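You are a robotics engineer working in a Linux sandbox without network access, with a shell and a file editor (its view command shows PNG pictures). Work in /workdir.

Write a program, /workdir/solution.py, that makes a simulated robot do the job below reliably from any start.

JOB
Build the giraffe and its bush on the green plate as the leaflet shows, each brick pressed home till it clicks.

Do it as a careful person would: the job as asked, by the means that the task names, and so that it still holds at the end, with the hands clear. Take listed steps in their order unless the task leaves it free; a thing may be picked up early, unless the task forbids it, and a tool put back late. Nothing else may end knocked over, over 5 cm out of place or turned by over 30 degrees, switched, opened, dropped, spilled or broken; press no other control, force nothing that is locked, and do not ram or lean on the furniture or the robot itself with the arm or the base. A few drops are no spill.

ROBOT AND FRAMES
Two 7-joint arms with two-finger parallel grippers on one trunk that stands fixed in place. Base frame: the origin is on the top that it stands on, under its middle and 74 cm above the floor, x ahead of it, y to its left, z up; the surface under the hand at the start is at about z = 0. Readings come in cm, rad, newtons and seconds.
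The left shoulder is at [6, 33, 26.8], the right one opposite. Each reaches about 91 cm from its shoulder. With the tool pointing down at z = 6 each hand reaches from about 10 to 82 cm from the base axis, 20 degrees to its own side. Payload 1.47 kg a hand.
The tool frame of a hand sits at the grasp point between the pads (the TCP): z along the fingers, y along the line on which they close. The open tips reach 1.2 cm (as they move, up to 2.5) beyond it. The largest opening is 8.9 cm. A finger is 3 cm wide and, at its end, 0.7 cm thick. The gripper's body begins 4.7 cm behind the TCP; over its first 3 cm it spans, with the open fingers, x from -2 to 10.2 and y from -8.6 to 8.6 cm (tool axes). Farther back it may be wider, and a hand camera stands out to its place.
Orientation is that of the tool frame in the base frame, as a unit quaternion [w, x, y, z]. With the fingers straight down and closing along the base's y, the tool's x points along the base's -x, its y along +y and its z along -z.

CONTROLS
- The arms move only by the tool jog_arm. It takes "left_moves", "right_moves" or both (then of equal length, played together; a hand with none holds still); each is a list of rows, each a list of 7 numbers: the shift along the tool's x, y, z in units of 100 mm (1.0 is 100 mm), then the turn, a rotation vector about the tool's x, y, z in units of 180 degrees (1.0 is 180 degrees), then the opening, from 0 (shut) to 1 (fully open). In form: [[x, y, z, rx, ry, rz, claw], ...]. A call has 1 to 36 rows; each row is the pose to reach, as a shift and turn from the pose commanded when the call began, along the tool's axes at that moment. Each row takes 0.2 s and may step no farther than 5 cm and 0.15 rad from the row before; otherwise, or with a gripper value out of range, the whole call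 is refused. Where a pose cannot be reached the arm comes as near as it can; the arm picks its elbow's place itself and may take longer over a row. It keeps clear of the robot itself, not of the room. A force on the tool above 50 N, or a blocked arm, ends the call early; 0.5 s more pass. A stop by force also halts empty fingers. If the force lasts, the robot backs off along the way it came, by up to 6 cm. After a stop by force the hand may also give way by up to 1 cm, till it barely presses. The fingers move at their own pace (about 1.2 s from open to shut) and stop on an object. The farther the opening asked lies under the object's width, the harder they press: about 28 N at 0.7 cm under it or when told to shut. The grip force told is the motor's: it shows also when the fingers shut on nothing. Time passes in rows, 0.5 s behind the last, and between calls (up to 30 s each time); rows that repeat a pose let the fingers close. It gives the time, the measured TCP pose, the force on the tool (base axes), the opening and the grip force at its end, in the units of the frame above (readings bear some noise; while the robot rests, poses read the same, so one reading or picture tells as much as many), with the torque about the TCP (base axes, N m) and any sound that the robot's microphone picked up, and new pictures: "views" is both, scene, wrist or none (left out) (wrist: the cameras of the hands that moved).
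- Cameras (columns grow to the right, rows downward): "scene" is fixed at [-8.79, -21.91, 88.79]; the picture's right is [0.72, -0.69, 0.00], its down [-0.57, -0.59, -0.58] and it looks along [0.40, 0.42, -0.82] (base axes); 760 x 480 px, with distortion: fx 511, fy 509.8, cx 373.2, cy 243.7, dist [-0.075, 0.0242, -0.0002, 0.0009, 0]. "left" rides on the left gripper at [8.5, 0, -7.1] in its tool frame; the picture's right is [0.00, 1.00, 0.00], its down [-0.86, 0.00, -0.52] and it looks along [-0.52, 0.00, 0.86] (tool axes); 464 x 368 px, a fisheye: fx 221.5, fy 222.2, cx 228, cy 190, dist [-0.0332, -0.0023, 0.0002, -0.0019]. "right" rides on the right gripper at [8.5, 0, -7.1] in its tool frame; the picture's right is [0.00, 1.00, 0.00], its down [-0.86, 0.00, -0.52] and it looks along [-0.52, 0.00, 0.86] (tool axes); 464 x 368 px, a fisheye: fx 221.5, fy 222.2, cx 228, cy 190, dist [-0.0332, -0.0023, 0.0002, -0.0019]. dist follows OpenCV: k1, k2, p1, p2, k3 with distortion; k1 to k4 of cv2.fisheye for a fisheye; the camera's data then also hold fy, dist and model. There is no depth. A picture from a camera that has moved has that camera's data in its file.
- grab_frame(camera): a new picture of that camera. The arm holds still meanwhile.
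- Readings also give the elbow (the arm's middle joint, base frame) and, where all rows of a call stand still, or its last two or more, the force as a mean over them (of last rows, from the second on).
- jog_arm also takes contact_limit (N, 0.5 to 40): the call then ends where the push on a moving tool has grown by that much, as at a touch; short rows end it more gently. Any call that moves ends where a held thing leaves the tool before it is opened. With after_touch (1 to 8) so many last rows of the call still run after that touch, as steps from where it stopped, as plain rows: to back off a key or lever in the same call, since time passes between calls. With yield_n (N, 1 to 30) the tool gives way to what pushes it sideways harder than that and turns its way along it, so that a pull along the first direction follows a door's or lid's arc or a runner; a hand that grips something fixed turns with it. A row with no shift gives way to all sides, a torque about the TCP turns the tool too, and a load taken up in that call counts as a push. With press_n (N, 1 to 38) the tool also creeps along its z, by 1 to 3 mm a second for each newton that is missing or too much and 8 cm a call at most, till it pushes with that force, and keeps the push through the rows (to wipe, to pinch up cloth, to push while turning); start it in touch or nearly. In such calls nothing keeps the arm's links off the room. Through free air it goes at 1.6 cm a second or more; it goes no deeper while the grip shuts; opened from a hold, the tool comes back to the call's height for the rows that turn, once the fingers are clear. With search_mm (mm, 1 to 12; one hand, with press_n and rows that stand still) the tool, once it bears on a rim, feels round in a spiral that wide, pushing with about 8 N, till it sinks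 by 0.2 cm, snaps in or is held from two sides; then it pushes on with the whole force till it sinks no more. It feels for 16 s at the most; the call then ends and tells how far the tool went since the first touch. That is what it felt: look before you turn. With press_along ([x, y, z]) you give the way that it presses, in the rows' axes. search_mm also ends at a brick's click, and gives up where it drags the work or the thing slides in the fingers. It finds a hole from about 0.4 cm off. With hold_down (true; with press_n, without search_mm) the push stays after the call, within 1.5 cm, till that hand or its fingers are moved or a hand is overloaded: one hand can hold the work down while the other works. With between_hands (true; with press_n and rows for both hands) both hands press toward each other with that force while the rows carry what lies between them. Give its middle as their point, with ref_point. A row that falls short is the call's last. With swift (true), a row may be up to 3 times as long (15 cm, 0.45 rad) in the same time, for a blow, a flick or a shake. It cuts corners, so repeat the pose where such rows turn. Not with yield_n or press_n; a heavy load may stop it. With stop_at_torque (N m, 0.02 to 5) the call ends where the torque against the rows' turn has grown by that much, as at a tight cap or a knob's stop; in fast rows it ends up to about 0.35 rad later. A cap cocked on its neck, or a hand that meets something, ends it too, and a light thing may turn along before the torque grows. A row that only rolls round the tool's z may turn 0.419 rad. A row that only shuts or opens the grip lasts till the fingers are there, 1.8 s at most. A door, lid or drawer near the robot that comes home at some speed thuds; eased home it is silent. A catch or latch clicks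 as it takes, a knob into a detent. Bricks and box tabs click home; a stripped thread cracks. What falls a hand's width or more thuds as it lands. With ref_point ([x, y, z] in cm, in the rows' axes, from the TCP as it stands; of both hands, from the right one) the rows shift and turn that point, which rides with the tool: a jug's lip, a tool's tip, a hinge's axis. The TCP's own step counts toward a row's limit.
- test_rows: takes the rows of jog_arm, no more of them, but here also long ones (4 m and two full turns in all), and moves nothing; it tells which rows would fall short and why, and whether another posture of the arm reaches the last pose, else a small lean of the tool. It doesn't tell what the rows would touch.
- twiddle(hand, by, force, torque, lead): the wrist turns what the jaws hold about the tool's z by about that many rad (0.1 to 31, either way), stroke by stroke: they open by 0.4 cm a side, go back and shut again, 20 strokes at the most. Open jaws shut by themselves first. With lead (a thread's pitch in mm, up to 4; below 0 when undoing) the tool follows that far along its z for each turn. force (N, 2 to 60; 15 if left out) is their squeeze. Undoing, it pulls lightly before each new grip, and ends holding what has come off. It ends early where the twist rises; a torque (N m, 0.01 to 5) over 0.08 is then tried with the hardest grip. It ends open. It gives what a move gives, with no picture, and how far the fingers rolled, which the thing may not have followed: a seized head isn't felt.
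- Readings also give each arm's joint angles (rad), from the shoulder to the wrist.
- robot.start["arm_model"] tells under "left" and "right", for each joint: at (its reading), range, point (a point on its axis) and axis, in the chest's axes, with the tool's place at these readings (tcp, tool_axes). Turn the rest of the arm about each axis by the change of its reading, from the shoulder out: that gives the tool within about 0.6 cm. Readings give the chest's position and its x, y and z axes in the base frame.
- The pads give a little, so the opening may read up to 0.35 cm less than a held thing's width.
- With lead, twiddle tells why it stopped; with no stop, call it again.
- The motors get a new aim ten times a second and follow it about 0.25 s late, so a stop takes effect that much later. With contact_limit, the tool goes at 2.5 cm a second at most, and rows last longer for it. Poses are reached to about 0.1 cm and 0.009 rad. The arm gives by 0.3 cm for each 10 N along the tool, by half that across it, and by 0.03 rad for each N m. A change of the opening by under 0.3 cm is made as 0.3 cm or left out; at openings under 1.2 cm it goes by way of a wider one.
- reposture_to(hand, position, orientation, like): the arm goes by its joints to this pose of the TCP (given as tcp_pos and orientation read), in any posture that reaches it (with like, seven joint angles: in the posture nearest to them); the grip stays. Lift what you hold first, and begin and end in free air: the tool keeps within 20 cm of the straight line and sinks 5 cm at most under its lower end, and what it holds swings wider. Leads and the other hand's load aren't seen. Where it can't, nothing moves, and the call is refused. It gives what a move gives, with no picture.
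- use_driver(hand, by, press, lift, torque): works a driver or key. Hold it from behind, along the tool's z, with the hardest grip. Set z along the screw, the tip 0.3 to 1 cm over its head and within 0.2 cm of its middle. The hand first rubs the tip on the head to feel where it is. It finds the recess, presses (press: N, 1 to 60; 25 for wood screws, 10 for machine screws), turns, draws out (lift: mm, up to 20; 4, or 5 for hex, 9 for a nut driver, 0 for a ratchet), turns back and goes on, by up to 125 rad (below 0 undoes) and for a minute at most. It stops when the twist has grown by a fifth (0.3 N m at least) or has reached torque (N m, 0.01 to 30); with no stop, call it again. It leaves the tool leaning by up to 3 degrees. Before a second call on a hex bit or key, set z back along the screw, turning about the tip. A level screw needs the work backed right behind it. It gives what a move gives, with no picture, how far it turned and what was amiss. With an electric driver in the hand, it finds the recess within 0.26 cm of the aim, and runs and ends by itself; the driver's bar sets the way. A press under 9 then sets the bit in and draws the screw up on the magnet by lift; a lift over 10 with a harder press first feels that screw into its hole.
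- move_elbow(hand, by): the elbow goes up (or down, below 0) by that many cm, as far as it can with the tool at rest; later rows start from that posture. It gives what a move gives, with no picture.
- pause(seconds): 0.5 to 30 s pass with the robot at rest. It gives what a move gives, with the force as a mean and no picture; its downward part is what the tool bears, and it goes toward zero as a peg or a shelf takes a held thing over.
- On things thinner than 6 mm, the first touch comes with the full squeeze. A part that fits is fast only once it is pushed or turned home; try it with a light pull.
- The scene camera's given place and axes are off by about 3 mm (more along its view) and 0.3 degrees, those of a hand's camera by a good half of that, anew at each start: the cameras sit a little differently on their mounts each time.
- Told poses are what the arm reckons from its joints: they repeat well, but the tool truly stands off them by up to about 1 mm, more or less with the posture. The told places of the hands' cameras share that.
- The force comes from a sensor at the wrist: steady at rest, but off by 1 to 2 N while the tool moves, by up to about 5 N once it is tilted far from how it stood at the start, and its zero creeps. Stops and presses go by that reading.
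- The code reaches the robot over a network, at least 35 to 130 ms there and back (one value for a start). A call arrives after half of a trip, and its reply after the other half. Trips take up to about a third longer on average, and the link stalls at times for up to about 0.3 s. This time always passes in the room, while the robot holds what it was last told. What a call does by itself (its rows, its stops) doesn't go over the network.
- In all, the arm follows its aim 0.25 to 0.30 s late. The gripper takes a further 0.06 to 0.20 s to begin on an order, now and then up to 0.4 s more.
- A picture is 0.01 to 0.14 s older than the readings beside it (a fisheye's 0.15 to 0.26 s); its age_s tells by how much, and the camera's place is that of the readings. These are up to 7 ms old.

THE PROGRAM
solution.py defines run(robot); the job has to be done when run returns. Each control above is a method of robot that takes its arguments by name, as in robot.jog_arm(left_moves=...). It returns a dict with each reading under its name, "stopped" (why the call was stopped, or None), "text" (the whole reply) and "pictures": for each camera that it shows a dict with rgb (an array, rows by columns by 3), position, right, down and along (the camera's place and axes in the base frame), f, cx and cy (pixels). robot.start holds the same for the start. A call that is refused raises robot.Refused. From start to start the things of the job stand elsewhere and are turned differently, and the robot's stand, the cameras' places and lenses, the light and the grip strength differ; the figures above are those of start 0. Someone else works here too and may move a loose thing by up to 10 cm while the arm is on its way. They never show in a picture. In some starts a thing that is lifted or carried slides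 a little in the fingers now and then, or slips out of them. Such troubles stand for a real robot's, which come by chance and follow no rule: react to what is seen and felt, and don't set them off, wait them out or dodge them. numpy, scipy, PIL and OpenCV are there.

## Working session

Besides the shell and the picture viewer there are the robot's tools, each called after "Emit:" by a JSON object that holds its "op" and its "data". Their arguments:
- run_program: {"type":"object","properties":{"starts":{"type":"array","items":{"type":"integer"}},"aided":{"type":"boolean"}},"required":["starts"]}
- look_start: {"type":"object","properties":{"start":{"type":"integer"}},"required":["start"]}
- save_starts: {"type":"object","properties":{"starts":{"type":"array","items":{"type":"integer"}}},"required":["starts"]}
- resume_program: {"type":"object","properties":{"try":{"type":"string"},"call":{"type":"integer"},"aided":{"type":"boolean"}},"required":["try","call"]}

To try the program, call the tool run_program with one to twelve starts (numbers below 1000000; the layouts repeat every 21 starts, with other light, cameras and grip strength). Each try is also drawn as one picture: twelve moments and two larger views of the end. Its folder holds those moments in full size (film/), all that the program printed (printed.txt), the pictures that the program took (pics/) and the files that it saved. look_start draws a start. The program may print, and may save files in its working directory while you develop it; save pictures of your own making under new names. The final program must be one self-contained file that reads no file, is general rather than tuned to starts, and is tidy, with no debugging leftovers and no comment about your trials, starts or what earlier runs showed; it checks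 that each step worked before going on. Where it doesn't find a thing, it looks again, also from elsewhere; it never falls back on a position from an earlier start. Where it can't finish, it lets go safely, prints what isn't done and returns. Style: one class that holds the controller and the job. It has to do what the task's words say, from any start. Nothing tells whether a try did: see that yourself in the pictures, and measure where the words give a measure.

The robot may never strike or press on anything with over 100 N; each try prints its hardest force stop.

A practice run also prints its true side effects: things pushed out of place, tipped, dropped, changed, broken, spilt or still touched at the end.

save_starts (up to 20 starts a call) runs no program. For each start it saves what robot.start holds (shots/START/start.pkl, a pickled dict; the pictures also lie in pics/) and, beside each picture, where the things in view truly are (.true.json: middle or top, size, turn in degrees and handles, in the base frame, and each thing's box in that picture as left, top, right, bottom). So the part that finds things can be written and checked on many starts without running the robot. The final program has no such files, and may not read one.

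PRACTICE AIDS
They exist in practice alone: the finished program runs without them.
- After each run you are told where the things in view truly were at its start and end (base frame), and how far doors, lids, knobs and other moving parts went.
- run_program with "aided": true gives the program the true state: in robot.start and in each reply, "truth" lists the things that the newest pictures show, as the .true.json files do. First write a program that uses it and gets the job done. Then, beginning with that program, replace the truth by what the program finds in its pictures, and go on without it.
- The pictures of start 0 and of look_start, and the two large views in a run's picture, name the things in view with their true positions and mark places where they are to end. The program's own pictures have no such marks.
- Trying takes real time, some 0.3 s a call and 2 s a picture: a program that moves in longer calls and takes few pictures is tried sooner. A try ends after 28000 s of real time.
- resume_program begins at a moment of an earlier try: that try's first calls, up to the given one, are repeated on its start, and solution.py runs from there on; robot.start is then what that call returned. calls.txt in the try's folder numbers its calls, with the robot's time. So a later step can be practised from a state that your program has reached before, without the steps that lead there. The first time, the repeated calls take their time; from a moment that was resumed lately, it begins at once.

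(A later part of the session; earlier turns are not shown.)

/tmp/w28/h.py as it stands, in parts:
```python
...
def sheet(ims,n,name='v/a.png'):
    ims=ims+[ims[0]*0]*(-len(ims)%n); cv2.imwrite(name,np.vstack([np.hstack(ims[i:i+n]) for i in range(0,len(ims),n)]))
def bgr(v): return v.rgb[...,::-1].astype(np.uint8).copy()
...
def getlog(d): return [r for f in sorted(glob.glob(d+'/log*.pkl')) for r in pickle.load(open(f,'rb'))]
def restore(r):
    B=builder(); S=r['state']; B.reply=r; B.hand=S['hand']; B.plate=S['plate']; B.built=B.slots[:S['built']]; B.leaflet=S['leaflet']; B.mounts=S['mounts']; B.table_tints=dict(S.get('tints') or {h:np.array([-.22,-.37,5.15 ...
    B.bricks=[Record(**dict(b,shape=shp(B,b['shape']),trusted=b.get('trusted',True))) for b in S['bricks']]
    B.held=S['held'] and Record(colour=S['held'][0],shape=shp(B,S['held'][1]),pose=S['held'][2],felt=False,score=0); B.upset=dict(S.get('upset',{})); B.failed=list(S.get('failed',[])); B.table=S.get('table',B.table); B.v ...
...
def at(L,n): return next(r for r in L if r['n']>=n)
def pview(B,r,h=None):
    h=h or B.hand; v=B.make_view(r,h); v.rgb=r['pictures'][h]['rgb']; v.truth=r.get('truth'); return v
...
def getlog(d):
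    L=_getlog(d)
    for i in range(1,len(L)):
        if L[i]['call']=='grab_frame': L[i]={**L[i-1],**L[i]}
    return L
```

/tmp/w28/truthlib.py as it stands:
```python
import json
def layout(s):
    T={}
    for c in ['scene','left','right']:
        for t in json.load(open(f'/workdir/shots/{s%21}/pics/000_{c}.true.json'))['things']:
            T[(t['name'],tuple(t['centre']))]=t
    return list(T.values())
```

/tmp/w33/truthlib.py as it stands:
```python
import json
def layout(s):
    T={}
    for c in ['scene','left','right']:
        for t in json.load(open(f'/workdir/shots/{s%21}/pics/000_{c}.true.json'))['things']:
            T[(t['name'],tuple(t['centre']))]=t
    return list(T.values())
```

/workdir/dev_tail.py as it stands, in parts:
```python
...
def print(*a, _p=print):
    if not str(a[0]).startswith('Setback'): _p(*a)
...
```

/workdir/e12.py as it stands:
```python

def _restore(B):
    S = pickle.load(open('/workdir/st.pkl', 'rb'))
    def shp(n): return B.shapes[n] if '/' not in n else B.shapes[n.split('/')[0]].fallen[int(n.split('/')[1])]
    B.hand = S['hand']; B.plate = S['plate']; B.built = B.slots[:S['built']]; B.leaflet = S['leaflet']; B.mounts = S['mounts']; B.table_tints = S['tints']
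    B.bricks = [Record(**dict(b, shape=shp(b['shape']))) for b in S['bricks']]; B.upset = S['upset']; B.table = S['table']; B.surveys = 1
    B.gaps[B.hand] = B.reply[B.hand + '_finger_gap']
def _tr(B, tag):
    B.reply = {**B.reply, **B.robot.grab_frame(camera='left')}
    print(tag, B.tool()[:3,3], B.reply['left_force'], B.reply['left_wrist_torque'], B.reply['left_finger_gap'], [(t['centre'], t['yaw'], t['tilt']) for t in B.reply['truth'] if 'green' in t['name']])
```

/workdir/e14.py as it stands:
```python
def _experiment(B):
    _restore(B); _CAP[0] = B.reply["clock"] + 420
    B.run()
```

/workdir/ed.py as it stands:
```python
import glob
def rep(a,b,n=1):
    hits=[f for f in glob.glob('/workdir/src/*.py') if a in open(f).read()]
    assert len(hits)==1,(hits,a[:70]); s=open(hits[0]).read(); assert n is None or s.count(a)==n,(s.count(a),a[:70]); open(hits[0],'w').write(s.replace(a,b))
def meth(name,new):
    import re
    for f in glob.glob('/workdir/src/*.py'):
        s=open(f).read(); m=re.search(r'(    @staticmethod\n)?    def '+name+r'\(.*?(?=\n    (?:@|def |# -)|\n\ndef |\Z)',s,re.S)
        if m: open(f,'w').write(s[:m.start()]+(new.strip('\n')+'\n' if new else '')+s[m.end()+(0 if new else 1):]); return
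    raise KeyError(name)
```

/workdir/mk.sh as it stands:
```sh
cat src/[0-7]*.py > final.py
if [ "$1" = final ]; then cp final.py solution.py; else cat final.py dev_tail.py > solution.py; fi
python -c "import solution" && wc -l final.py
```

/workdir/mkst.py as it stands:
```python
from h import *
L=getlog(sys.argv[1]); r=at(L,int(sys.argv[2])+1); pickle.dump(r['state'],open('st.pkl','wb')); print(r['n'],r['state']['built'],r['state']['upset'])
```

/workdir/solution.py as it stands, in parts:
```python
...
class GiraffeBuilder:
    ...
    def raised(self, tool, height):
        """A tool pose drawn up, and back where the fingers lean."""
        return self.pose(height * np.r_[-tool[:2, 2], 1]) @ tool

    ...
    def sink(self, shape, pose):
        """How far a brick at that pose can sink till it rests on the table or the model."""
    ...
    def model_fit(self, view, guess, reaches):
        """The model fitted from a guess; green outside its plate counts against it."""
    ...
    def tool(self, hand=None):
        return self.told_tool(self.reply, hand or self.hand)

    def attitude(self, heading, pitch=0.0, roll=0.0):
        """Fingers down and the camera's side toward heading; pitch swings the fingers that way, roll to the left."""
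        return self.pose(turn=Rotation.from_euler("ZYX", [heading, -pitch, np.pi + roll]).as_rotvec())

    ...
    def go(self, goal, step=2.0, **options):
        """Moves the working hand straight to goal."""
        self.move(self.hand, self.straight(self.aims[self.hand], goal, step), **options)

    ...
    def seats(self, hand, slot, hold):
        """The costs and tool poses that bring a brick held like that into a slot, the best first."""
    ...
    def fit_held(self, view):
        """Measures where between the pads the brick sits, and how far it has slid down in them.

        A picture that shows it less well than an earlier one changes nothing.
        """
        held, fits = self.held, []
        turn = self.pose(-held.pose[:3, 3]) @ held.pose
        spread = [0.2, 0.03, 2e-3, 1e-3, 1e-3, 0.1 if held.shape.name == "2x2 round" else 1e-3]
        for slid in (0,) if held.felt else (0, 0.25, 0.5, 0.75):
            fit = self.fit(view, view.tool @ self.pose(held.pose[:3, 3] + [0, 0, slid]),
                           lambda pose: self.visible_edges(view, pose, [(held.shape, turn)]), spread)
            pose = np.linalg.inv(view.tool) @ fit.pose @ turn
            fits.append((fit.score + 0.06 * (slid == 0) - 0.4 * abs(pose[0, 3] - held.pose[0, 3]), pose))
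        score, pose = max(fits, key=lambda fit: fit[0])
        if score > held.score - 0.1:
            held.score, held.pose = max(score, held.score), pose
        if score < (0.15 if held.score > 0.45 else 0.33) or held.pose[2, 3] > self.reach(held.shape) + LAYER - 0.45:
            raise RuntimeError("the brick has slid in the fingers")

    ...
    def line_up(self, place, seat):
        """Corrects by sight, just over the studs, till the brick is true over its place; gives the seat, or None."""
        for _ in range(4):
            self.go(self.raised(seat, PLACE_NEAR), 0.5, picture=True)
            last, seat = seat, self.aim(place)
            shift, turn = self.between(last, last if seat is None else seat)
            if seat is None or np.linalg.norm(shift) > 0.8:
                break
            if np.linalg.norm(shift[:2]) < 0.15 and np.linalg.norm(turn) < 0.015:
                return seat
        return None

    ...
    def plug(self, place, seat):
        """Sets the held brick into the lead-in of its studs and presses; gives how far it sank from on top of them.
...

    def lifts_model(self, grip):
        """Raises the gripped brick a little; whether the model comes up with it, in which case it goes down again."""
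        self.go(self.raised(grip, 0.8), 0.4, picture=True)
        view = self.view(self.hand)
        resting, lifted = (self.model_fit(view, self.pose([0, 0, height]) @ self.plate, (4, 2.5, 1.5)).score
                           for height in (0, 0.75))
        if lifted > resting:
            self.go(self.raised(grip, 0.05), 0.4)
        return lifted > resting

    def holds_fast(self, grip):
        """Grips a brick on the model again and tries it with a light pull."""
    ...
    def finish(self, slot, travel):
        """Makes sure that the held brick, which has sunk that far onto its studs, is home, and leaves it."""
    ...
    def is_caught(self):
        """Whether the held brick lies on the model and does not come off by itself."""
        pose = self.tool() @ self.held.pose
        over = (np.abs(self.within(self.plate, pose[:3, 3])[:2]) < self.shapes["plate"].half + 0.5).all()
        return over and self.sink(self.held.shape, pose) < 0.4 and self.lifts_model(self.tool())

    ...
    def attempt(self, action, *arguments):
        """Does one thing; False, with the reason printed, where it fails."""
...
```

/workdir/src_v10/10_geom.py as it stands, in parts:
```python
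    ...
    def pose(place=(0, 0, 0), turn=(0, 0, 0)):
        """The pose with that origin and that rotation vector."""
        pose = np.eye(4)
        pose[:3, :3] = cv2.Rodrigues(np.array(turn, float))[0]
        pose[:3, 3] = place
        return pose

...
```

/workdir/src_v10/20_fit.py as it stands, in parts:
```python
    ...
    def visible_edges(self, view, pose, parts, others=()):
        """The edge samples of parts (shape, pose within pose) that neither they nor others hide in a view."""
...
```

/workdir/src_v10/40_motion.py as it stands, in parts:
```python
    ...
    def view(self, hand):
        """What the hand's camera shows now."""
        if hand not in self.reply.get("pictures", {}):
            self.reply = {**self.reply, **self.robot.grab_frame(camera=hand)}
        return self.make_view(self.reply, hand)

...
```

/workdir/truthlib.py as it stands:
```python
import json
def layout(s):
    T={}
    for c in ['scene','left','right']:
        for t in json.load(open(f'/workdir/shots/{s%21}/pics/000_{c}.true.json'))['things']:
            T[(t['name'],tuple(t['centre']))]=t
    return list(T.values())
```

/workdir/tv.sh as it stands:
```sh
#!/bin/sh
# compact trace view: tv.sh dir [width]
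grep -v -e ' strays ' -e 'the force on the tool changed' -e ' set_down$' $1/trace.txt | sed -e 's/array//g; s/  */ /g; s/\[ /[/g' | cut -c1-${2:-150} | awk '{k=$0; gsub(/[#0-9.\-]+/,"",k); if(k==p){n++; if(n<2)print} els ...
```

```bash
cd /workdir; cat > /tmp/a.py <<'E'
import sys; sys.path.insert(0,'/workdir')
from h import *
L=getlog('runs/039_start346'); ims=[]
for r in L:
    if 102<=r['n']<=116:
        h=r['state']['hand']; print(r['n'],r['clock'],r[h+'_tcp_pos'],r[h+'_force'],r[h+'_finger_gap'],[l for l in r['text'].split('\n') if 'heard' in l],[(t['name'][:5],t['centre'],t['yaw'],t['tilt']) for t in r.get('truth') or [] if 'plate' in t['name'] or 'brown two' in t['name']])
        if r['n'] in(104,106,107,116):
            B=restore(r); v=pview(B,r); ims.append(cv2.resize(bgr(v)[60:300,110:350],None,fx=2,fy=2,interpolation=cv2.INTER_CUBIC))
sheet(ims,4)
L=getlog('runs/039_start335')
for r in L:
    if 26<=r['n']<=33: h=r['state']['hand']; print(r['n'],r['call'],r['clock'],r[h+'_tcp_pos'],r[h+'_force'],r[h+'_finger_gap'],[(t['centre'],t['yaw'],t['tilt']) for t in r.get('truth') or [] if 'plate' in t['name']])
E
python3 /tmp/a.py
```

```text
102 166.3 [24.17, -15.16, 7.91] [0.2, -0.2, 0.0] 3.16 [] [('green', [26.3, -18.0, 0.5], -79.0, 0), ('brown', [24.2, -15.1, 6.0], -79.0, 0), ('brown', [25.4, -21.4, 1.8], 12.0, 0)]
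103 168.4 [24.22, -15.12, 4.5] [-0.1, -0.7, 2.8] 3.16 [] [('green', [26.4, -17.9, 0.5], -79.0, 0), ('brown', [24.2, -15.1, 2.1], -79.0, 1), ('brown', [25.4, -21.4, 1.8], 11.0, 0)]
104 169.7 [24.22, -15.12, 4.5] [0.6, -0.4, 2.7] 3.16 [] [('green', [26.4, -17.9, 0.5], -79.0, 0), ('brown', [24.2, -15.1, 2.1], -79.0, 1), ('brown', [25.4, -21.4, 1.8], 11.0, 0)]
105 171.0 [24.07, -15.1, 4.25] [0.1, -1.1, 7.6] 3.16 [] [('green', [26.2, -18.0, 0.5], -79.0, 0), ('brown', [24.0, -15.1, 1.9], -79.0, 2), ('brown', [25.2, -21.4, 1.8], 11.0, 0)]
106 173.3 [24.24, -15.1, 4.65] [-0.1, -0.3, -0.4] 3.16 [] [('green', [26.4, -18.0, 0.9], -79.0, 0), ('brown', [24.2, -15.1, 2.3], -79.0, 2), ('brown', [25.4, -21.4, 2.2], 11.0, 0)]
107 174.9 [24.28, -15.13, 11.11] [-0.1, -0.3, -0.4] 3.16 [] [('green', [26.4, -18.0, 7.4], -79.0, 0), ('brown', [24.2, -15.1, 8.7], -79.0, 2), ('brown', [25.4, -21.5, 8.7], 11.0, 0)]Traceback (most recent call last):
  File "/tmp/a.py", line 8, in <module>
    B=restore(r); v=pview(B,r); ims.append(cv2.resize(bgr(v)[60:300,110:350],None,fx=2,fy=2,interpolation=cv2.INTER_CUBIC))
                    ~~~~~^^^^^
  File "/workdir/h.py", line 45, in pview
    h=h or B.hand; v=B.make_view(r,h); v.rgb=r['pictures'][h]['rgb']; v.truth=r.get('truth'); return v
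                     ~~~~~~~~~~~^^^^^
  File "<string>", line 273, in make_view
KeyError: 'right'
```

View /workdir/v/a.png

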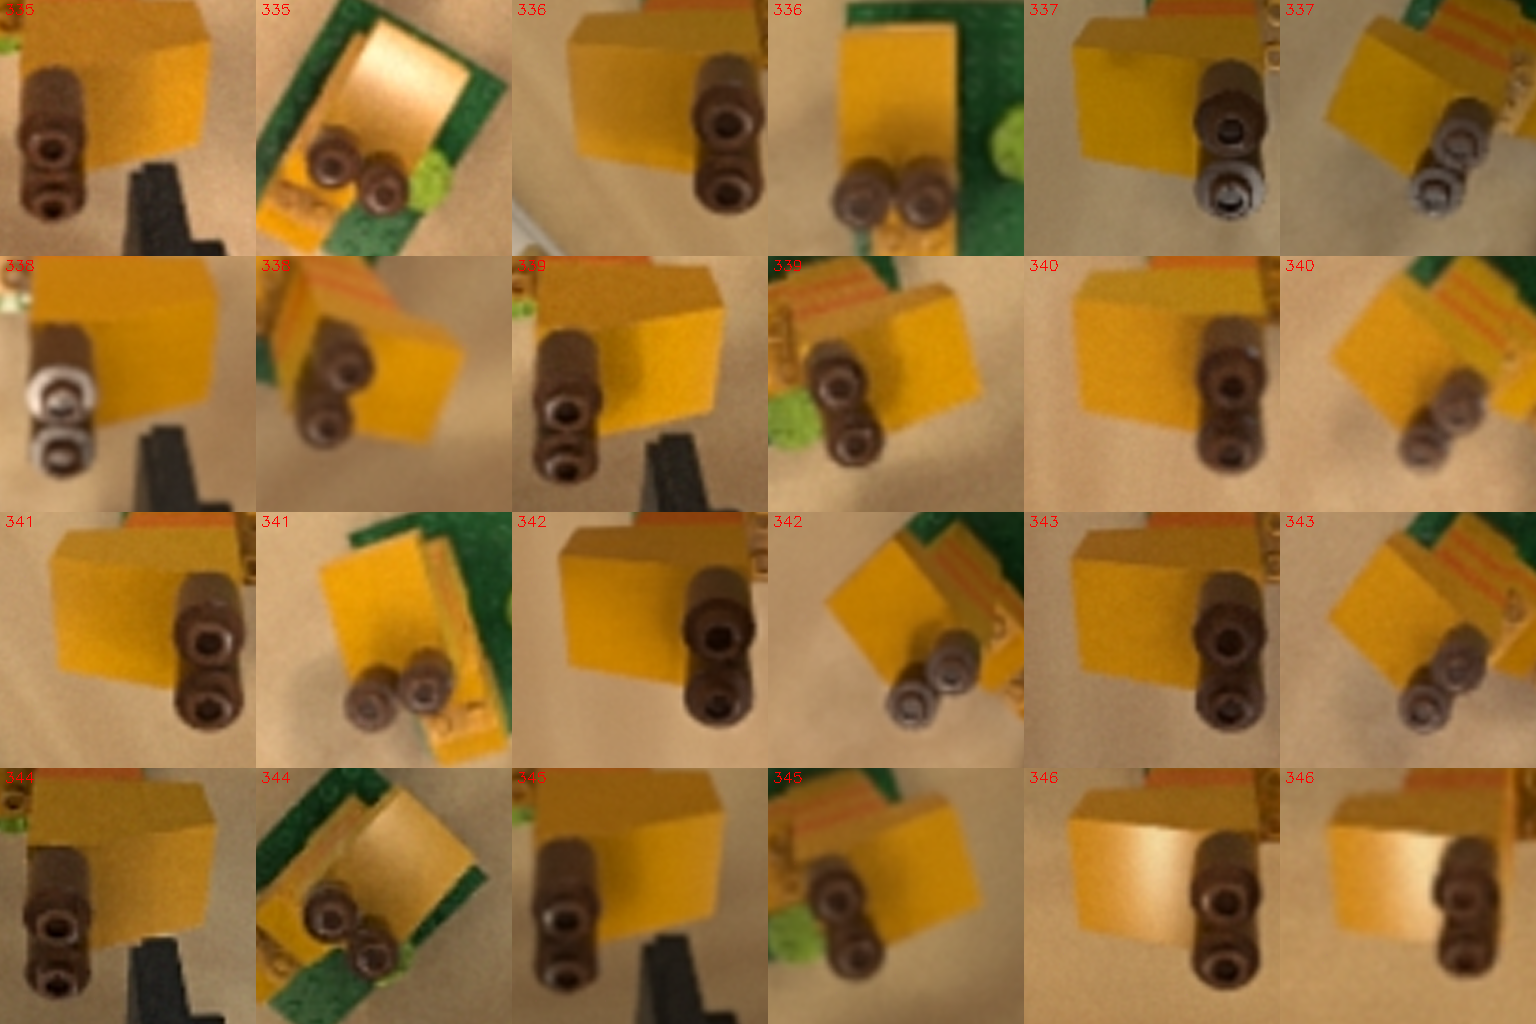

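```bash
cd /workdir; cat > /tmp/a.py <<'E'
import sys; sys.path.insert(0,'/workdir')
from h import *
L=getlog('runs/039_start346'); ims=[]
for n in (102,104,106):
    r=at(L,n); B=restore(r); view=pview(B,r); held=B.held; turn = B.pose(-held.pose[:3, 3]) @ held.pose; out=[]
    for slid in (0,.25,.5,.75):
        fit = B.fit(view, view.tool @ B.pose(held.pose[:3, 3] + [0, 0, slid]), lambda pose: B.visible_edges(view, pose, [(held.shape, turn)]), [0.2, 0.03, 2e-3, 1e-3, 1e-3,1e-3])
        out.append((round(float(fit.score),2),(np.linalg.inv(view.tool) @ fit.pose)[:3,3].round(2).tolist()))
    print(n,held.pose[:3,3],out)
    ims.append(cv2.resize(bgr(view)[110:270,150:310],None,fx=3,fy=3,interpolation=cv2.INTER_CUBIC))
sheet(ims,3)
# force at the near pose against the hover pose
D=[]
for d in sorted(glob.glob('runs/039*'))+sorted(glob.glob('runs/033*')):
    L=getlog(d); N={r['n']:r for r in L}; last=None
    for l in open(d+'/trace.txt'):
        if ' aim [' in l:
            n=int(l.split()[0][1:]); z=float(l.split('[')[1].split(']')[0].split()[2]); r=N[n]; f=r[r['state']['hand']+'_force'][2]
            if z>3: last=f
            elif last is not None: D.append((round(f-last,1),d[-3:],n))
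D.sort(); print(len(D),D[:5],D[-10:])
E
python3 /tmp/a.py
```

```text
102 [-0.006  0.     3.06 ] [(0.66, [-0.07, 0.0, 3.06]), (0.43, [-0.25, 0.0, 3.31]), (0.21, [0.1, 0.0, 3.56]), (0.2, [-0.04, 0.0, 3.81])]
104 [-0.073  0.001  3.06 ] [(0.12, [-0.12, 0.0, 3.06]), (0.34, [0.07, 0.0, 3.31]), (0.41, [-0.1, 0.0, 3.56]), (0.28, [-0.26, -0.0, 3.81])]
106 [-0.171  0.001  3.223] [(0.11, [-0.08, 0.0, 3.22]), (0.4, [-0.04, 0.0, 3.47]), (0.39, [-0.22, 0.0, 3.72]), (0.17, [-0.18, 0.0, 3.97])]
502 [(-1.1, '341', 227), (-1.0, '317', 170), (-0.8, '346', 255), (-0.7, '317', 244), (-0.6, '336', 423)] [(0.5, '341', 561), (0.5, '345', 377), (0.5, '345', 433), (0.5, '346', 253), (0.6, '336', 179), (0.6, '339', 28), (0.6, '340', 249), (0.7, '338', 54), (0.7, '341', 54), (2.7, '346', 104)]
```

View /workdir/v/a.png

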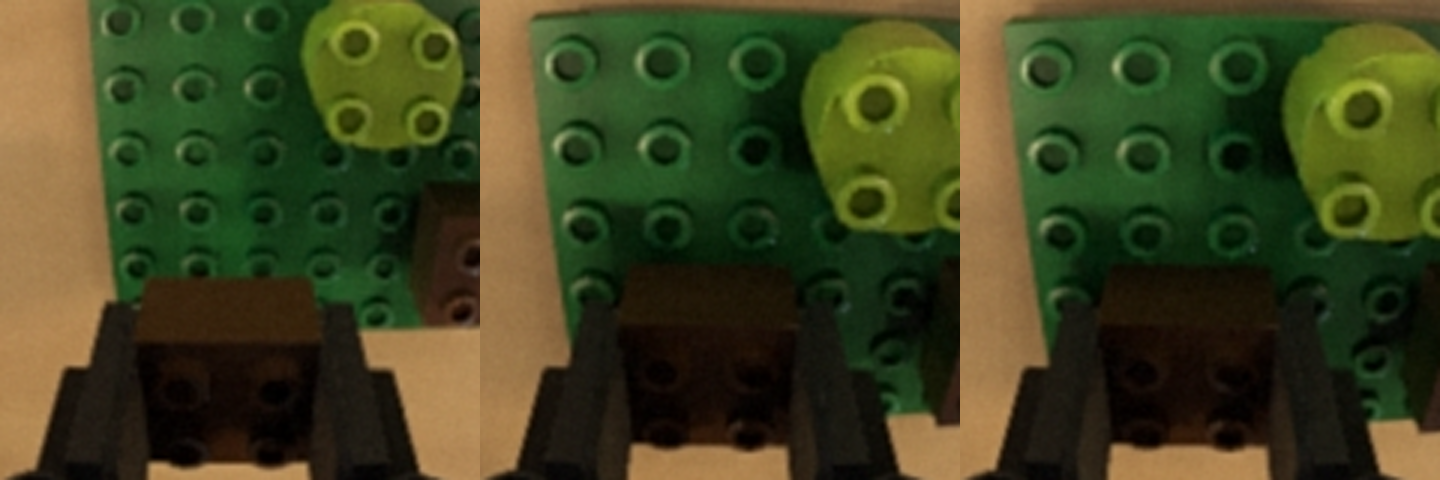

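```bash
cd /workdir; cat > /tmp/e.py <<'E'
import sys; sys.path.insert(0,'/workdir')
from ed import *
rep("""        A picture that shows it less well than an earlier one changes nothing.
""","""        A picture that shows it less well than an earlier one changes nothing, unless it plainly has slid.
""")
rep("""        if score > held.score - 0.1:
            held.score, held.pose = max(score, held.score), pose
""","""        if score > fits[0][0] + 0.17:
            held.score = 0.0
        if score > held.score - 0.1:
            held.score, held.pose = max(score, held.score), pose
""")
rep("if np.linalg.norm(shift[:2]) < 0.15 and np.linalg.norm(turn) < 0.015:","if np.linalg.norm(shift[:2]) < 0.15 and abs(shift[2]) < 0.2 and np.linalg.norm(turn) < 0.015:")
meth('lifts_model','''
    def lifts_model(self, grip):
        """Raises the gripped brick a little; whether the model hangs on it, in which case it is set down again."""
        self.go(self.raised(grip, 0.8), 0.4, picture=True)
        view = self.view(self.hand)
        height = max((0, 0.75, 1.1, 1.5), key=lambda height: self.model_fit(
            view, self.pose([0, 0, height]) @ self.plate, (4, 2.5, 1.5)).score)
        if height:
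            self.go(self.raised(grip, 0.8 - height), 0.4)
        return height > 0
''')
rep('"""Whether the held brick lies on the model and does not come off by itself."""','"""Whether the held brick is at the model and does not come off it by itself."""')
rep("self.sink(self.held.shape, pose) < 0.4 and","self.sink(self.held.shape, pose) < 1.3 and")
E
python3 /tmp/e.py; python3 mkst.py runs/039_start346 106; python3 - <<'E'
s=open('/workdir/e12.py').read()
s=s.replace("def _tr(","""    if S['held']:
        B.held = Record(colour=S['held'][0], shape=shp(S['held'][1]), pose=S['held'][2], origin=B.pose([23, 7.5, 3.05]) @ B.attitude(1.1), score=0.69, felt=False, wandered=False)
        B.gaps[B.hand] = 0; B.handled = (B.held.colour, B.held.shape.name)
def _tr(""")
open('/workdir/e12.py','w').write(s)
open('/workdir/e16.py','w').write('''
def _experiment(B):
    _restore(B); _CAP[0] = B.reply["clock"] + 120
    B.attempt(B.recover, False); B.attempt(B.build_next)
''')
open('/workdir/e17.py','w').write('''
def _experiment(B):
    _restore(B); _CAP[0] = B.reply["clock"] + 120; slot = B.slots[len(B.built)]; B.held.pose = B.held.pose.copy()
    seat = B.seats(B.hand, slot, B.held.pose)[0]
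    B.finish(slot, B.plug(seat.place, B.raised(B.tool(), -0.75)))
''')
E
sh mk.sh; cat e12.py e16.py >> solution.py
```

```text
107 2 {('brown', '2x2'): array([ 24.24, -15.1 ,   0.  ])}
1895 final.py
```

Emit:
{"op": "resume_program", "data": {"try": "039_start346", "call": 106, "aided": true}}

```text
start 346: the program ran to its end; ended at 239 s after 48 calls; force stops 0; side effects: none; picture: runs/040_start346/film.png
truly, at the start (base frame, cm): green base plate middle [20.6, -17.7, 0.5], turned -73.0 degrees; brown two-by-two brick middle [8.4, 6.3, 1.2], turned -54.0 degrees; brown two-by-two brick middle [24.8, 5.5, 1.2], turned 61.0 degrees; light green round brick middle [23.9, -5.9, 1.2], turned -177.0 degrees; yellow two-by-two brick middle [36.0, -6.9, 1.2], turned -73.0 degrees; yellow two-by-two brick middle [33.2, 2.4, 1.2], turned 178.0 degrees; yellow two-by-six brick middle [22.1, -52.9, 1.2], turned -33.0 degrees; yellow two-by-two sloped brick middle [31.2, 8.2, 1.2], turned 42.0 degrees; orange two-by-two brick middle [38.9, 8.2, 1.2], turned -4.0 degrees; yellow two-by-two brick middle [15.1, 9.5, 1.2], turned -77.0 degrees; yellow two-by-two sloped brick middle [9.9, -1.4, 1.2], turned -165.0 degrees; orange two-by-two brick middle [24.2, -0.2, 1.2], turned -92.0 degrees; yellow two-by-two brick middle [13.5, 15.7, 1.2], turned -92.0 degrees; orange two-by-two brick middle [15.8, 1.2, 1.2], turned -42.0 degrees; yellow two-by-three brick middle [15.3, -37.4, 1.2], turned -53.0 degrees; yellow two-by-three sloped brick middle [25.0, -37.3, 1.2], turned -6.0 degrees
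truly, at the end (base frame, cm): green base plate middle [26.4, -18.1, 0.5], turned -79.0 degrees; brown two-by-two brick middle [24.2, -15.2, 1.8], turned -79.0 degrees; brown two-by-two brick middle [25.4, -21.5, 1.8], turned 11.0 degrees; light green round brick middle [29.5, -17.5, 1.8], turned 101.0 degrees; yellow two-by-two brick middle [36.0, -6.9, 1.2], turned -73.0 degrees; yellow two-by-two brick middle [25.4, -21.5, 3.7], turned 101.0 degrees; yellow two-by-six brick middle [22.1, -52.9, 1.2], turned -33.0 degrees; yellow two-by-two sloped brick middle [31.2, 8.2, 1.2], turned 42.0 degrees; orange two-by-two brick middle [38.9, 8.2, 1.2], turned -4.0 degrees; yellow two-by-two brick middle [15.1, 9.5, 1.2], turned -77.0 degrees; yellow two-by-two sloped brick middle [9.9, -1.4, 1.2], turned -165.0 degrees; orange two-by-two brick middle [24.2, -0.2, 1.2], turned -92.0 degrees; yellow two-by-two brick middle [13.5, 15.7, 1.2], turned -92.0 degrees; orange two-by-two brick middle [15.8, 1.2, 1.2], turned -42.0 degrees; yellow two-by-three brick middle [15.3, -37.4, 1.2], turned -53.0 degrees; yellow two-by-three sloped brick middle [25.0, -37.3, 1.2], turned -6.0 degrees
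END built 4 calls 48 t 238.6 cpu 4 setbacks 0
```

```bash
cd /workdir; ./tv.sh runs/040_start346 170 | head -30; python3 mkst.py runs/039_start346 103; sh mk.sh; cat e12.py e17.py >> solution.py
```

```text
 #0 RECOVER
 #2 lifts_model True
 #2 tamp
 #9 touch -0.19 F [-0.8 -0.5 5.7]
 #14 press 20-30 -> clk 1 sunk 0.04 over -0.13 Fz [9. 16. 18. 21. 2.] z [-0.03 -0.04 -0.06 -0.06 -0.04]
 #21 lifts_model True
 #25 gather {('brown', '2x2'): ([24.22, -15.09, 0. ])}
#25 t204.7 cpu2 STEP 3 yellow 2x2
 #29 move right y2x2 [33.21 2.42 0. ] tilt0.0 m2.17 rg19 r45 psi35 p-0 gap4.7 cost0.9 r23 psi-20 p-0
 #37 aim [-0.06 -0.05 4.13] [-0.02 0.23 -0. ] held [-0.07 0. 3.09] (0.75, 0.63)
 #39 aim [-0. 0.04 0.79] [-0.22 -0.14 0.03] held [-0.07 0. 3.09] (0.75, 0.6)
 #40 touch 0.03 F [-0.4 -0.9 4.4]
 #41 rub dz -0.09 rad -0.09 tan -0.06 F [0.7 -1.1 3.2]
 #46 press 15-25 -> clk 1 sunk 0.35 over -0.11 Fz [9. 8. 13. 16. 2.] z [-0.12 -0.29 -0.33 -0.34 -0.35]
 #46 plug travel 0.44 clicks 1 bias [0. 0.]
END built 4 calls 48 t 238.6 cpu 4
104 2 {}
1895 final.py
```

Emit:
{"op": "resume_program", "data": {"try": "039_start346", "call": 103, "aided": true}}

```text
start 346: the program ran to its end; ended at 173 s after 3 calls; force stops 0; side effects: giraffe is still touched; picture: runs/041_start346/film.png
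truly, at the start (base frame, cm): green base plate middle [20.6, -17.7, 0.5], turned -73.0 degrees; brown two-by-two brick middle [8.4, 6.3, 1.2], turned -54.0 degrees; brown two-by-two brick middle [24.8, 5.5, 1.2], turned 61.0 degrees; light green round brick middle [23.9, -5.9, 1.2], turned -177.0 degrees; yellow two-by-two brick middle [36.0, -6.9, 1.2], turned -73.0 degrees; yellow two-by-two brick middle [33.2, 2.4, 1.2], turned 178.0 degrees; yellow two-by-six brick middle [22.1, -52.9, 1.2], turned -33.0 degrees; yellow two-by-two sloped brick middle [31.2, 8.2, 1.2], turned 42.0 degrees; orange two-by-two brick middle [38.9, 8.2, 1.2], turned -4.0 degrees; yellow two-by-two brick middle [15.1, 9.5, 1.2], turned -77.0 degrees; yellow two-by-two sloped brick middle [9.9, -1.4, 1.2], turned -165.0 degrees; orange two-by-two brick middle [24.2, -0.2, 1.2], turned -92.0 degrees; yellow two-by-two brick middle [13.5, 15.7, 1.2], turned -92.0 degrees; orange two-by-two brick middle [15.8, 1.2, 1.2], turned -42.0 degrees; yellow two-by-three brick middle [15.3, -37.4, 1.2], turned -53.0 degrees; yellow two-by-three sloped brick middle [25.0, -37.3, 1.2], turned -6.0 degrees
truly, at the end (base frame, cm): green base plate middle [26.1, -18.2, 0.8], turned -79.0 degrees; brown two-by-two brick middle [23.9, -15.3, 2.6], turned -79.0 degrees; brown two-by-two brick middle [25.2, -21.7, 1.9], turned 11.0 degrees; light green round brick middle [29.3, -17.6, 2.1], turned 101.0 degrees; yellow two-by-two brick middle [36.0, -6.9, 1.2], turned -73.0 degrees; yellow two-by-two brick middle [33.2, 2.4, 1.2], turned 178.0 degrees; yellow two-by-six brick middle [22.1, -52.9, 1.2], turned -33.0 degrees; yellow two-by-two sloped brick middle [31.2, 8.2, 1.2], turned 42.0 degrees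; orange two-by-two brick middle [38.9, 8.2, 1.2], turned -4.0 degrees; yellow two-by-two brick middle [15.1, 9.5, 1.2], turned -77.0 degrees; yellow two-by-two sloped brick middle [9.9, -1.4, 1.2], turned -165.0 degrees; orange two-by-two brick middle [24.2, -0.2, 1.2], turned -92.0 degrees; yellow two-by-two brick middle [13.5, 15.7, 1.2], turned -92.0 degrees; orange two-by-two brick middle [15.8, 1.2, 1.2], turned -42.0 degrees; yellow two-by-three brick middle [15.3, -37.4, 1.2], turned -53.0 degrees; yellow two-by-three sloped brick middle [25.0, -37.3, 1.2], turned -6.0 degrees
END built 2 calls 3 t 172.7 cpu 1 setbacks 1
```

```bash
cd /workdir; ./tv.sh runs/041_start346 170 | head -30
```

```text
 #1 aim [-0.02 0.04 0.28] [-0.23 -0.02 0.19] held [-0.09 0. 3.56] (0.37, 0.64)
 #2 aim [-0.1 0.13 0.66] [0.44 0.15 -0.09] held [-0.09 0.01 3.56] (0.46, 0.45)
 aim: no model
!! #3 plug: RuntimeError('the brick does not come to stand over its place')
finish(slot, B.plug(seat.place, B.raised(B.tool(), -0.75)))
 ~~~~~~^^^^^^^^^^^^^^^^^^^^^^^^^^^^^^^^^^^^^^^
 File "solution.py", line 1931, in g
 try: r = f(self, *a, **k)
 ~^^^^^^^^^^^^^^^
 File "solution.py", line 1697, in plug
 raise RuntimeError("the brick does not come to stand over its place")
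RuntimeError: the brick does not come to stand over its place

END built 2 calls 3 t 172.7 cpu 1
```

```bash
cd /workdir; cat > e17.py <<'E'

def _experiment(B):
    _restore(B); _CAP[0] = B.reply["clock"] + 120; slot = B.slots[len(B.built)]; B.held.pose = B.held.pose.copy()
    seat = B.seats(B.hand, slot, B.held.pose)[0]
    if not B.attempt(lambda: B.finish(slot, B.plug(seat.place, B.raised(B.tool(), -0.75)))): B.attempt(B.recover, False)
    B.attempt(B.build_next)
E
python3 mkst.py runs/039_start346 103; sh mk.sh; cat e12.py e17.py >> solution.py; grep -n "1.3 and self.lifts_model" final.py
```

```text
104 2 {}
1895 final.py
1766:        return over and self.sink(self.held.shape, pose) < 1.3 and self.lifts_model(self.tool())
```

Emit:
{"op": "resume_program", "data": {"try": "039_start346", "call": 103, "aided": true}}

```text
start 346: the program ran to its end; ended at 218 s after 35 calls; force stops 0; side effects: none; picture: runs/042_start346/film.png
truly, at the start (base frame, cm): green base plate middle [20.6, -17.7, 0.5], turned -73.0 degrees; brown two-by-two brick middle [8.4, 6.3, 1.2], turned -54.0 degrees; brown two-by-two brick middle [24.8, 5.5, 1.2], turned 61.0 degrees; light green round brick middle [23.9, -5.9, 1.2], turned -177.0 degrees; yellow two-by-two brick middle [36.0, -6.9, 1.2], turned -73.0 degrees; yellow two-by-two brick middle [33.2, 2.4, 1.2], turned 178.0 degrees; yellow two-by-six brick middle [22.1, -52.9, 1.2], turned -33.0 degrees; yellow two-by-two sloped brick middle [31.2, 8.2, 1.2], turned 42.0 degrees; orange two-by-two brick middle [38.9, 8.2, 1.2], turned -4.0 degrees; yellow two-by-two brick middle [15.1, 9.5, 1.2], turned -77.0 degrees; yellow two-by-two sloped brick middle [9.9, -1.4, 1.2], turned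 -165.0 degrees; orange two-by-two brick middle [24.2, -0.2, 1.2], turned -92.0 degrees; yellow two-by-two brick middle [13.5, 15.7, 1.2], turned -92.0 degrees; orange two-by-two brick middle [15.8, 1.2, 1.2], turned -42.0 degrees; yellow two-by-three brick middle [15.3, -37.4, 1.2], turned -53.0 degrees; yellow two-by-three sloped brick middle [25.0, -37.3, 1.2], turned -6.0 degrees
truly, at the end (base frame, cm): green base plate middle [26.2, -18.1, 0.5], turned -80.0 degrees; brown two-by-two brick middle [24.0, -15.3, 1.8], turned -80.0 degrees; brown two-by-two brick middle [25.2, -21.6, 1.8], turned 10.0 degrees; light green round brick middle [29.3, -17.5, 1.8], turned 100.0 degrees; yellow two-by-two brick middle [36.0, -6.9, 1.2], turned -73.0 degrees; yellow two-by-two brick middle [25.2, -21.6, 3.7], turned 100.0 degrees; yellow two-by-six brick middle [22.1, -52.9, 1.2], turned -33.0 degrees; yellow two-by-two sloped brick middle [31.2, 8.2, 1.2], turned 42.0 degrees; yellow two-by-two brick middle [15.1, 9.5, 1.2], turned -77.0 degrees; yellow two-by-two sloped brick middle [9.9, -1.4, 1.2], turned -165.0 degrees; orange two-by-two brick middle [24.2, -0.2, 1.2], turned -92.0 degrees; yellow two-by-two brick middle [13.5, 15.7, 1.2], turned -92.0 degrees; orange two-by-two brick middle [15.8, 1.2, 1.2], turned -42.0 degrees; yellow two-by-three brick middle [15.3, -37.4, 1.2], turned -53.0 degrees; yellow two-by-three sloped brick middle [25.0, -37.3, 1.2], turned -6.0 degrees; brown round brick middle [28.5, -4.7, 1.2], turned 40.0 degrees
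END built 4 calls 35 t 218.2 cpu 2 setbacks 0
```

```bash
cd /workdir; d=$(ls -d runs/*_start346 | tail -1); echo $d; ./tv.sh $d 170 | head -30
```

```text
runs/042_start346
 #1 aim [-0.03 0.05 0.78] [-0.23 -0.02 0.06] held [-0.07 0. 3.06] (0.69, 0.68)
 #2 touch 0.07 F [-0.8 -1.3 4.9]
 #3 rub dz -0.12 rad -0.06 tan 0.01 F [-0.7 -0.3 3. ]
 #9 press 15-25 -> clk 1 sunk 0.33 over -0.12 Fz [8. 8. 12. 13. 17. 1.] z [-0.04 -0.29 -0.33 -0.34 -0.34 -0.33]
 #9 plug travel 0.45 clicks 1 bias [0. 0.]
#11 t184.7 cpu1 STEP 3 yellow 2x2
 #15 move right y2x2 [33.22 2.41 0. ] tilt0.0 m2.13 rg19 r45 psi35 p-0 gap4.7 cost0.9 r22 psi-20 p-0
 #23 aim [-0.04 0.01 4.19] [-0.01 0.11 -0.01] held [-0. 0. 3.02] (0.76, 0.62)
 #25 aim [-0.02 0.01 0.79] [-0.01 0.11 0. ] held [0.01 0.01 3.02] (0.76, 0.59)
 #26 touch 0.03 F [-0.8 -0.7 5.3]
 #27 rub dz -0.07 rad -0.09 tan -0.01 F [-0.5 -0.2 3.5]
 #33 press 15-25 -> clk 1 sunk 0.37 over -0.11 Fz [8. 8. 10. 13. 17. 0.] z [-0.03 -0.3 -0.34 -0.35 -0.35 -0.37]
 #33 plug travel 0.44 clicks 1 bias [0. 0.]
END built 4 calls 35 t 218.2 cpu 2
```

```bash
cd /workdir && ls && cat mk.sh && wc -l src/*.py && tail -5 src/20_fit.py | cat -A | cut -c1-100 && head -5 src/30_find.py | cat -A | cut -c1-100
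```

```text
dev_tail.py
devlib.py
e1.py
e10.py
e11.py
e12.py
e13.py
e14.py
e15.py
e16.py
e17.py
e2.py
e3.py
e4.py
e5.py
e6.py
e7.py
e8.py
e9.py
ed.py
endv.py
final.py
geo.py
h.py
leaf.pkl
leafall.py
leafv.py
lst.py
mk.sh
mkst.py
mos.py
mos2.py
o0.txt
o1.txt
p1.py
p2.py
p3.py
p4.py
p5.py
p6.py
p7.py
pics
plotlay.py
runs
shots
solution.py
src
src_v1
src_v10
src_v2
src_v3
src_v4
src_v5
src_v6
src_v7
src_v8
src_v9
st.pkl
start0
t1.py
t10.py
t10d.py
t11.py
t12.py
t13.py
t14.py
t15.py
t16.py
t17.py
t18.py
t19.py
t2.py
t20.py
t21.py
t22.py
t3.py
t4.py
t5.py
t6.py
t7.py
t8.py
t9.py
tb.py
tc.py
tl.py
tl2.py
tl3.py
tn.py
tn2.py
tp.py
tq.py
tr.py
truthlib.py
ts.py
ts2.py
tt.py
tv.sh
tv3.py
tv4.py
tv5.py
tw.py
tx.py
v
cat src/[0-7]*.py > final.py
if [ "$1" = final ]; then cp final.py solution.py; else cat final.py dev_tail.py > solution.py; fi
python -c "import solution" && wc -l final.py
    97 src/00_head.py
   130 src/10_geom.py
    88 src/15_view.py
   110 src/20_fit.py
   381 src/30_find.py
   236 src/40_motion.py
   254 src/50_plan.py
   599 src/60_job.py
  1895 total
            change += step$
            pose = guess @ self.pose(change[:3], change[3:])$
            score = np.average(strength * np.exp(-((miss - moves @ step) / 0.7) ** 2), weights=worth
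        return Record(pose=pose, score=score, count=len(edges))$
$
$
    # ---------------------------------------------------------- finding things$
$
    def sort_colours(self, view, table):$
        """A mask for each colour, judged against the table, whose tint in this picture is near to t
```

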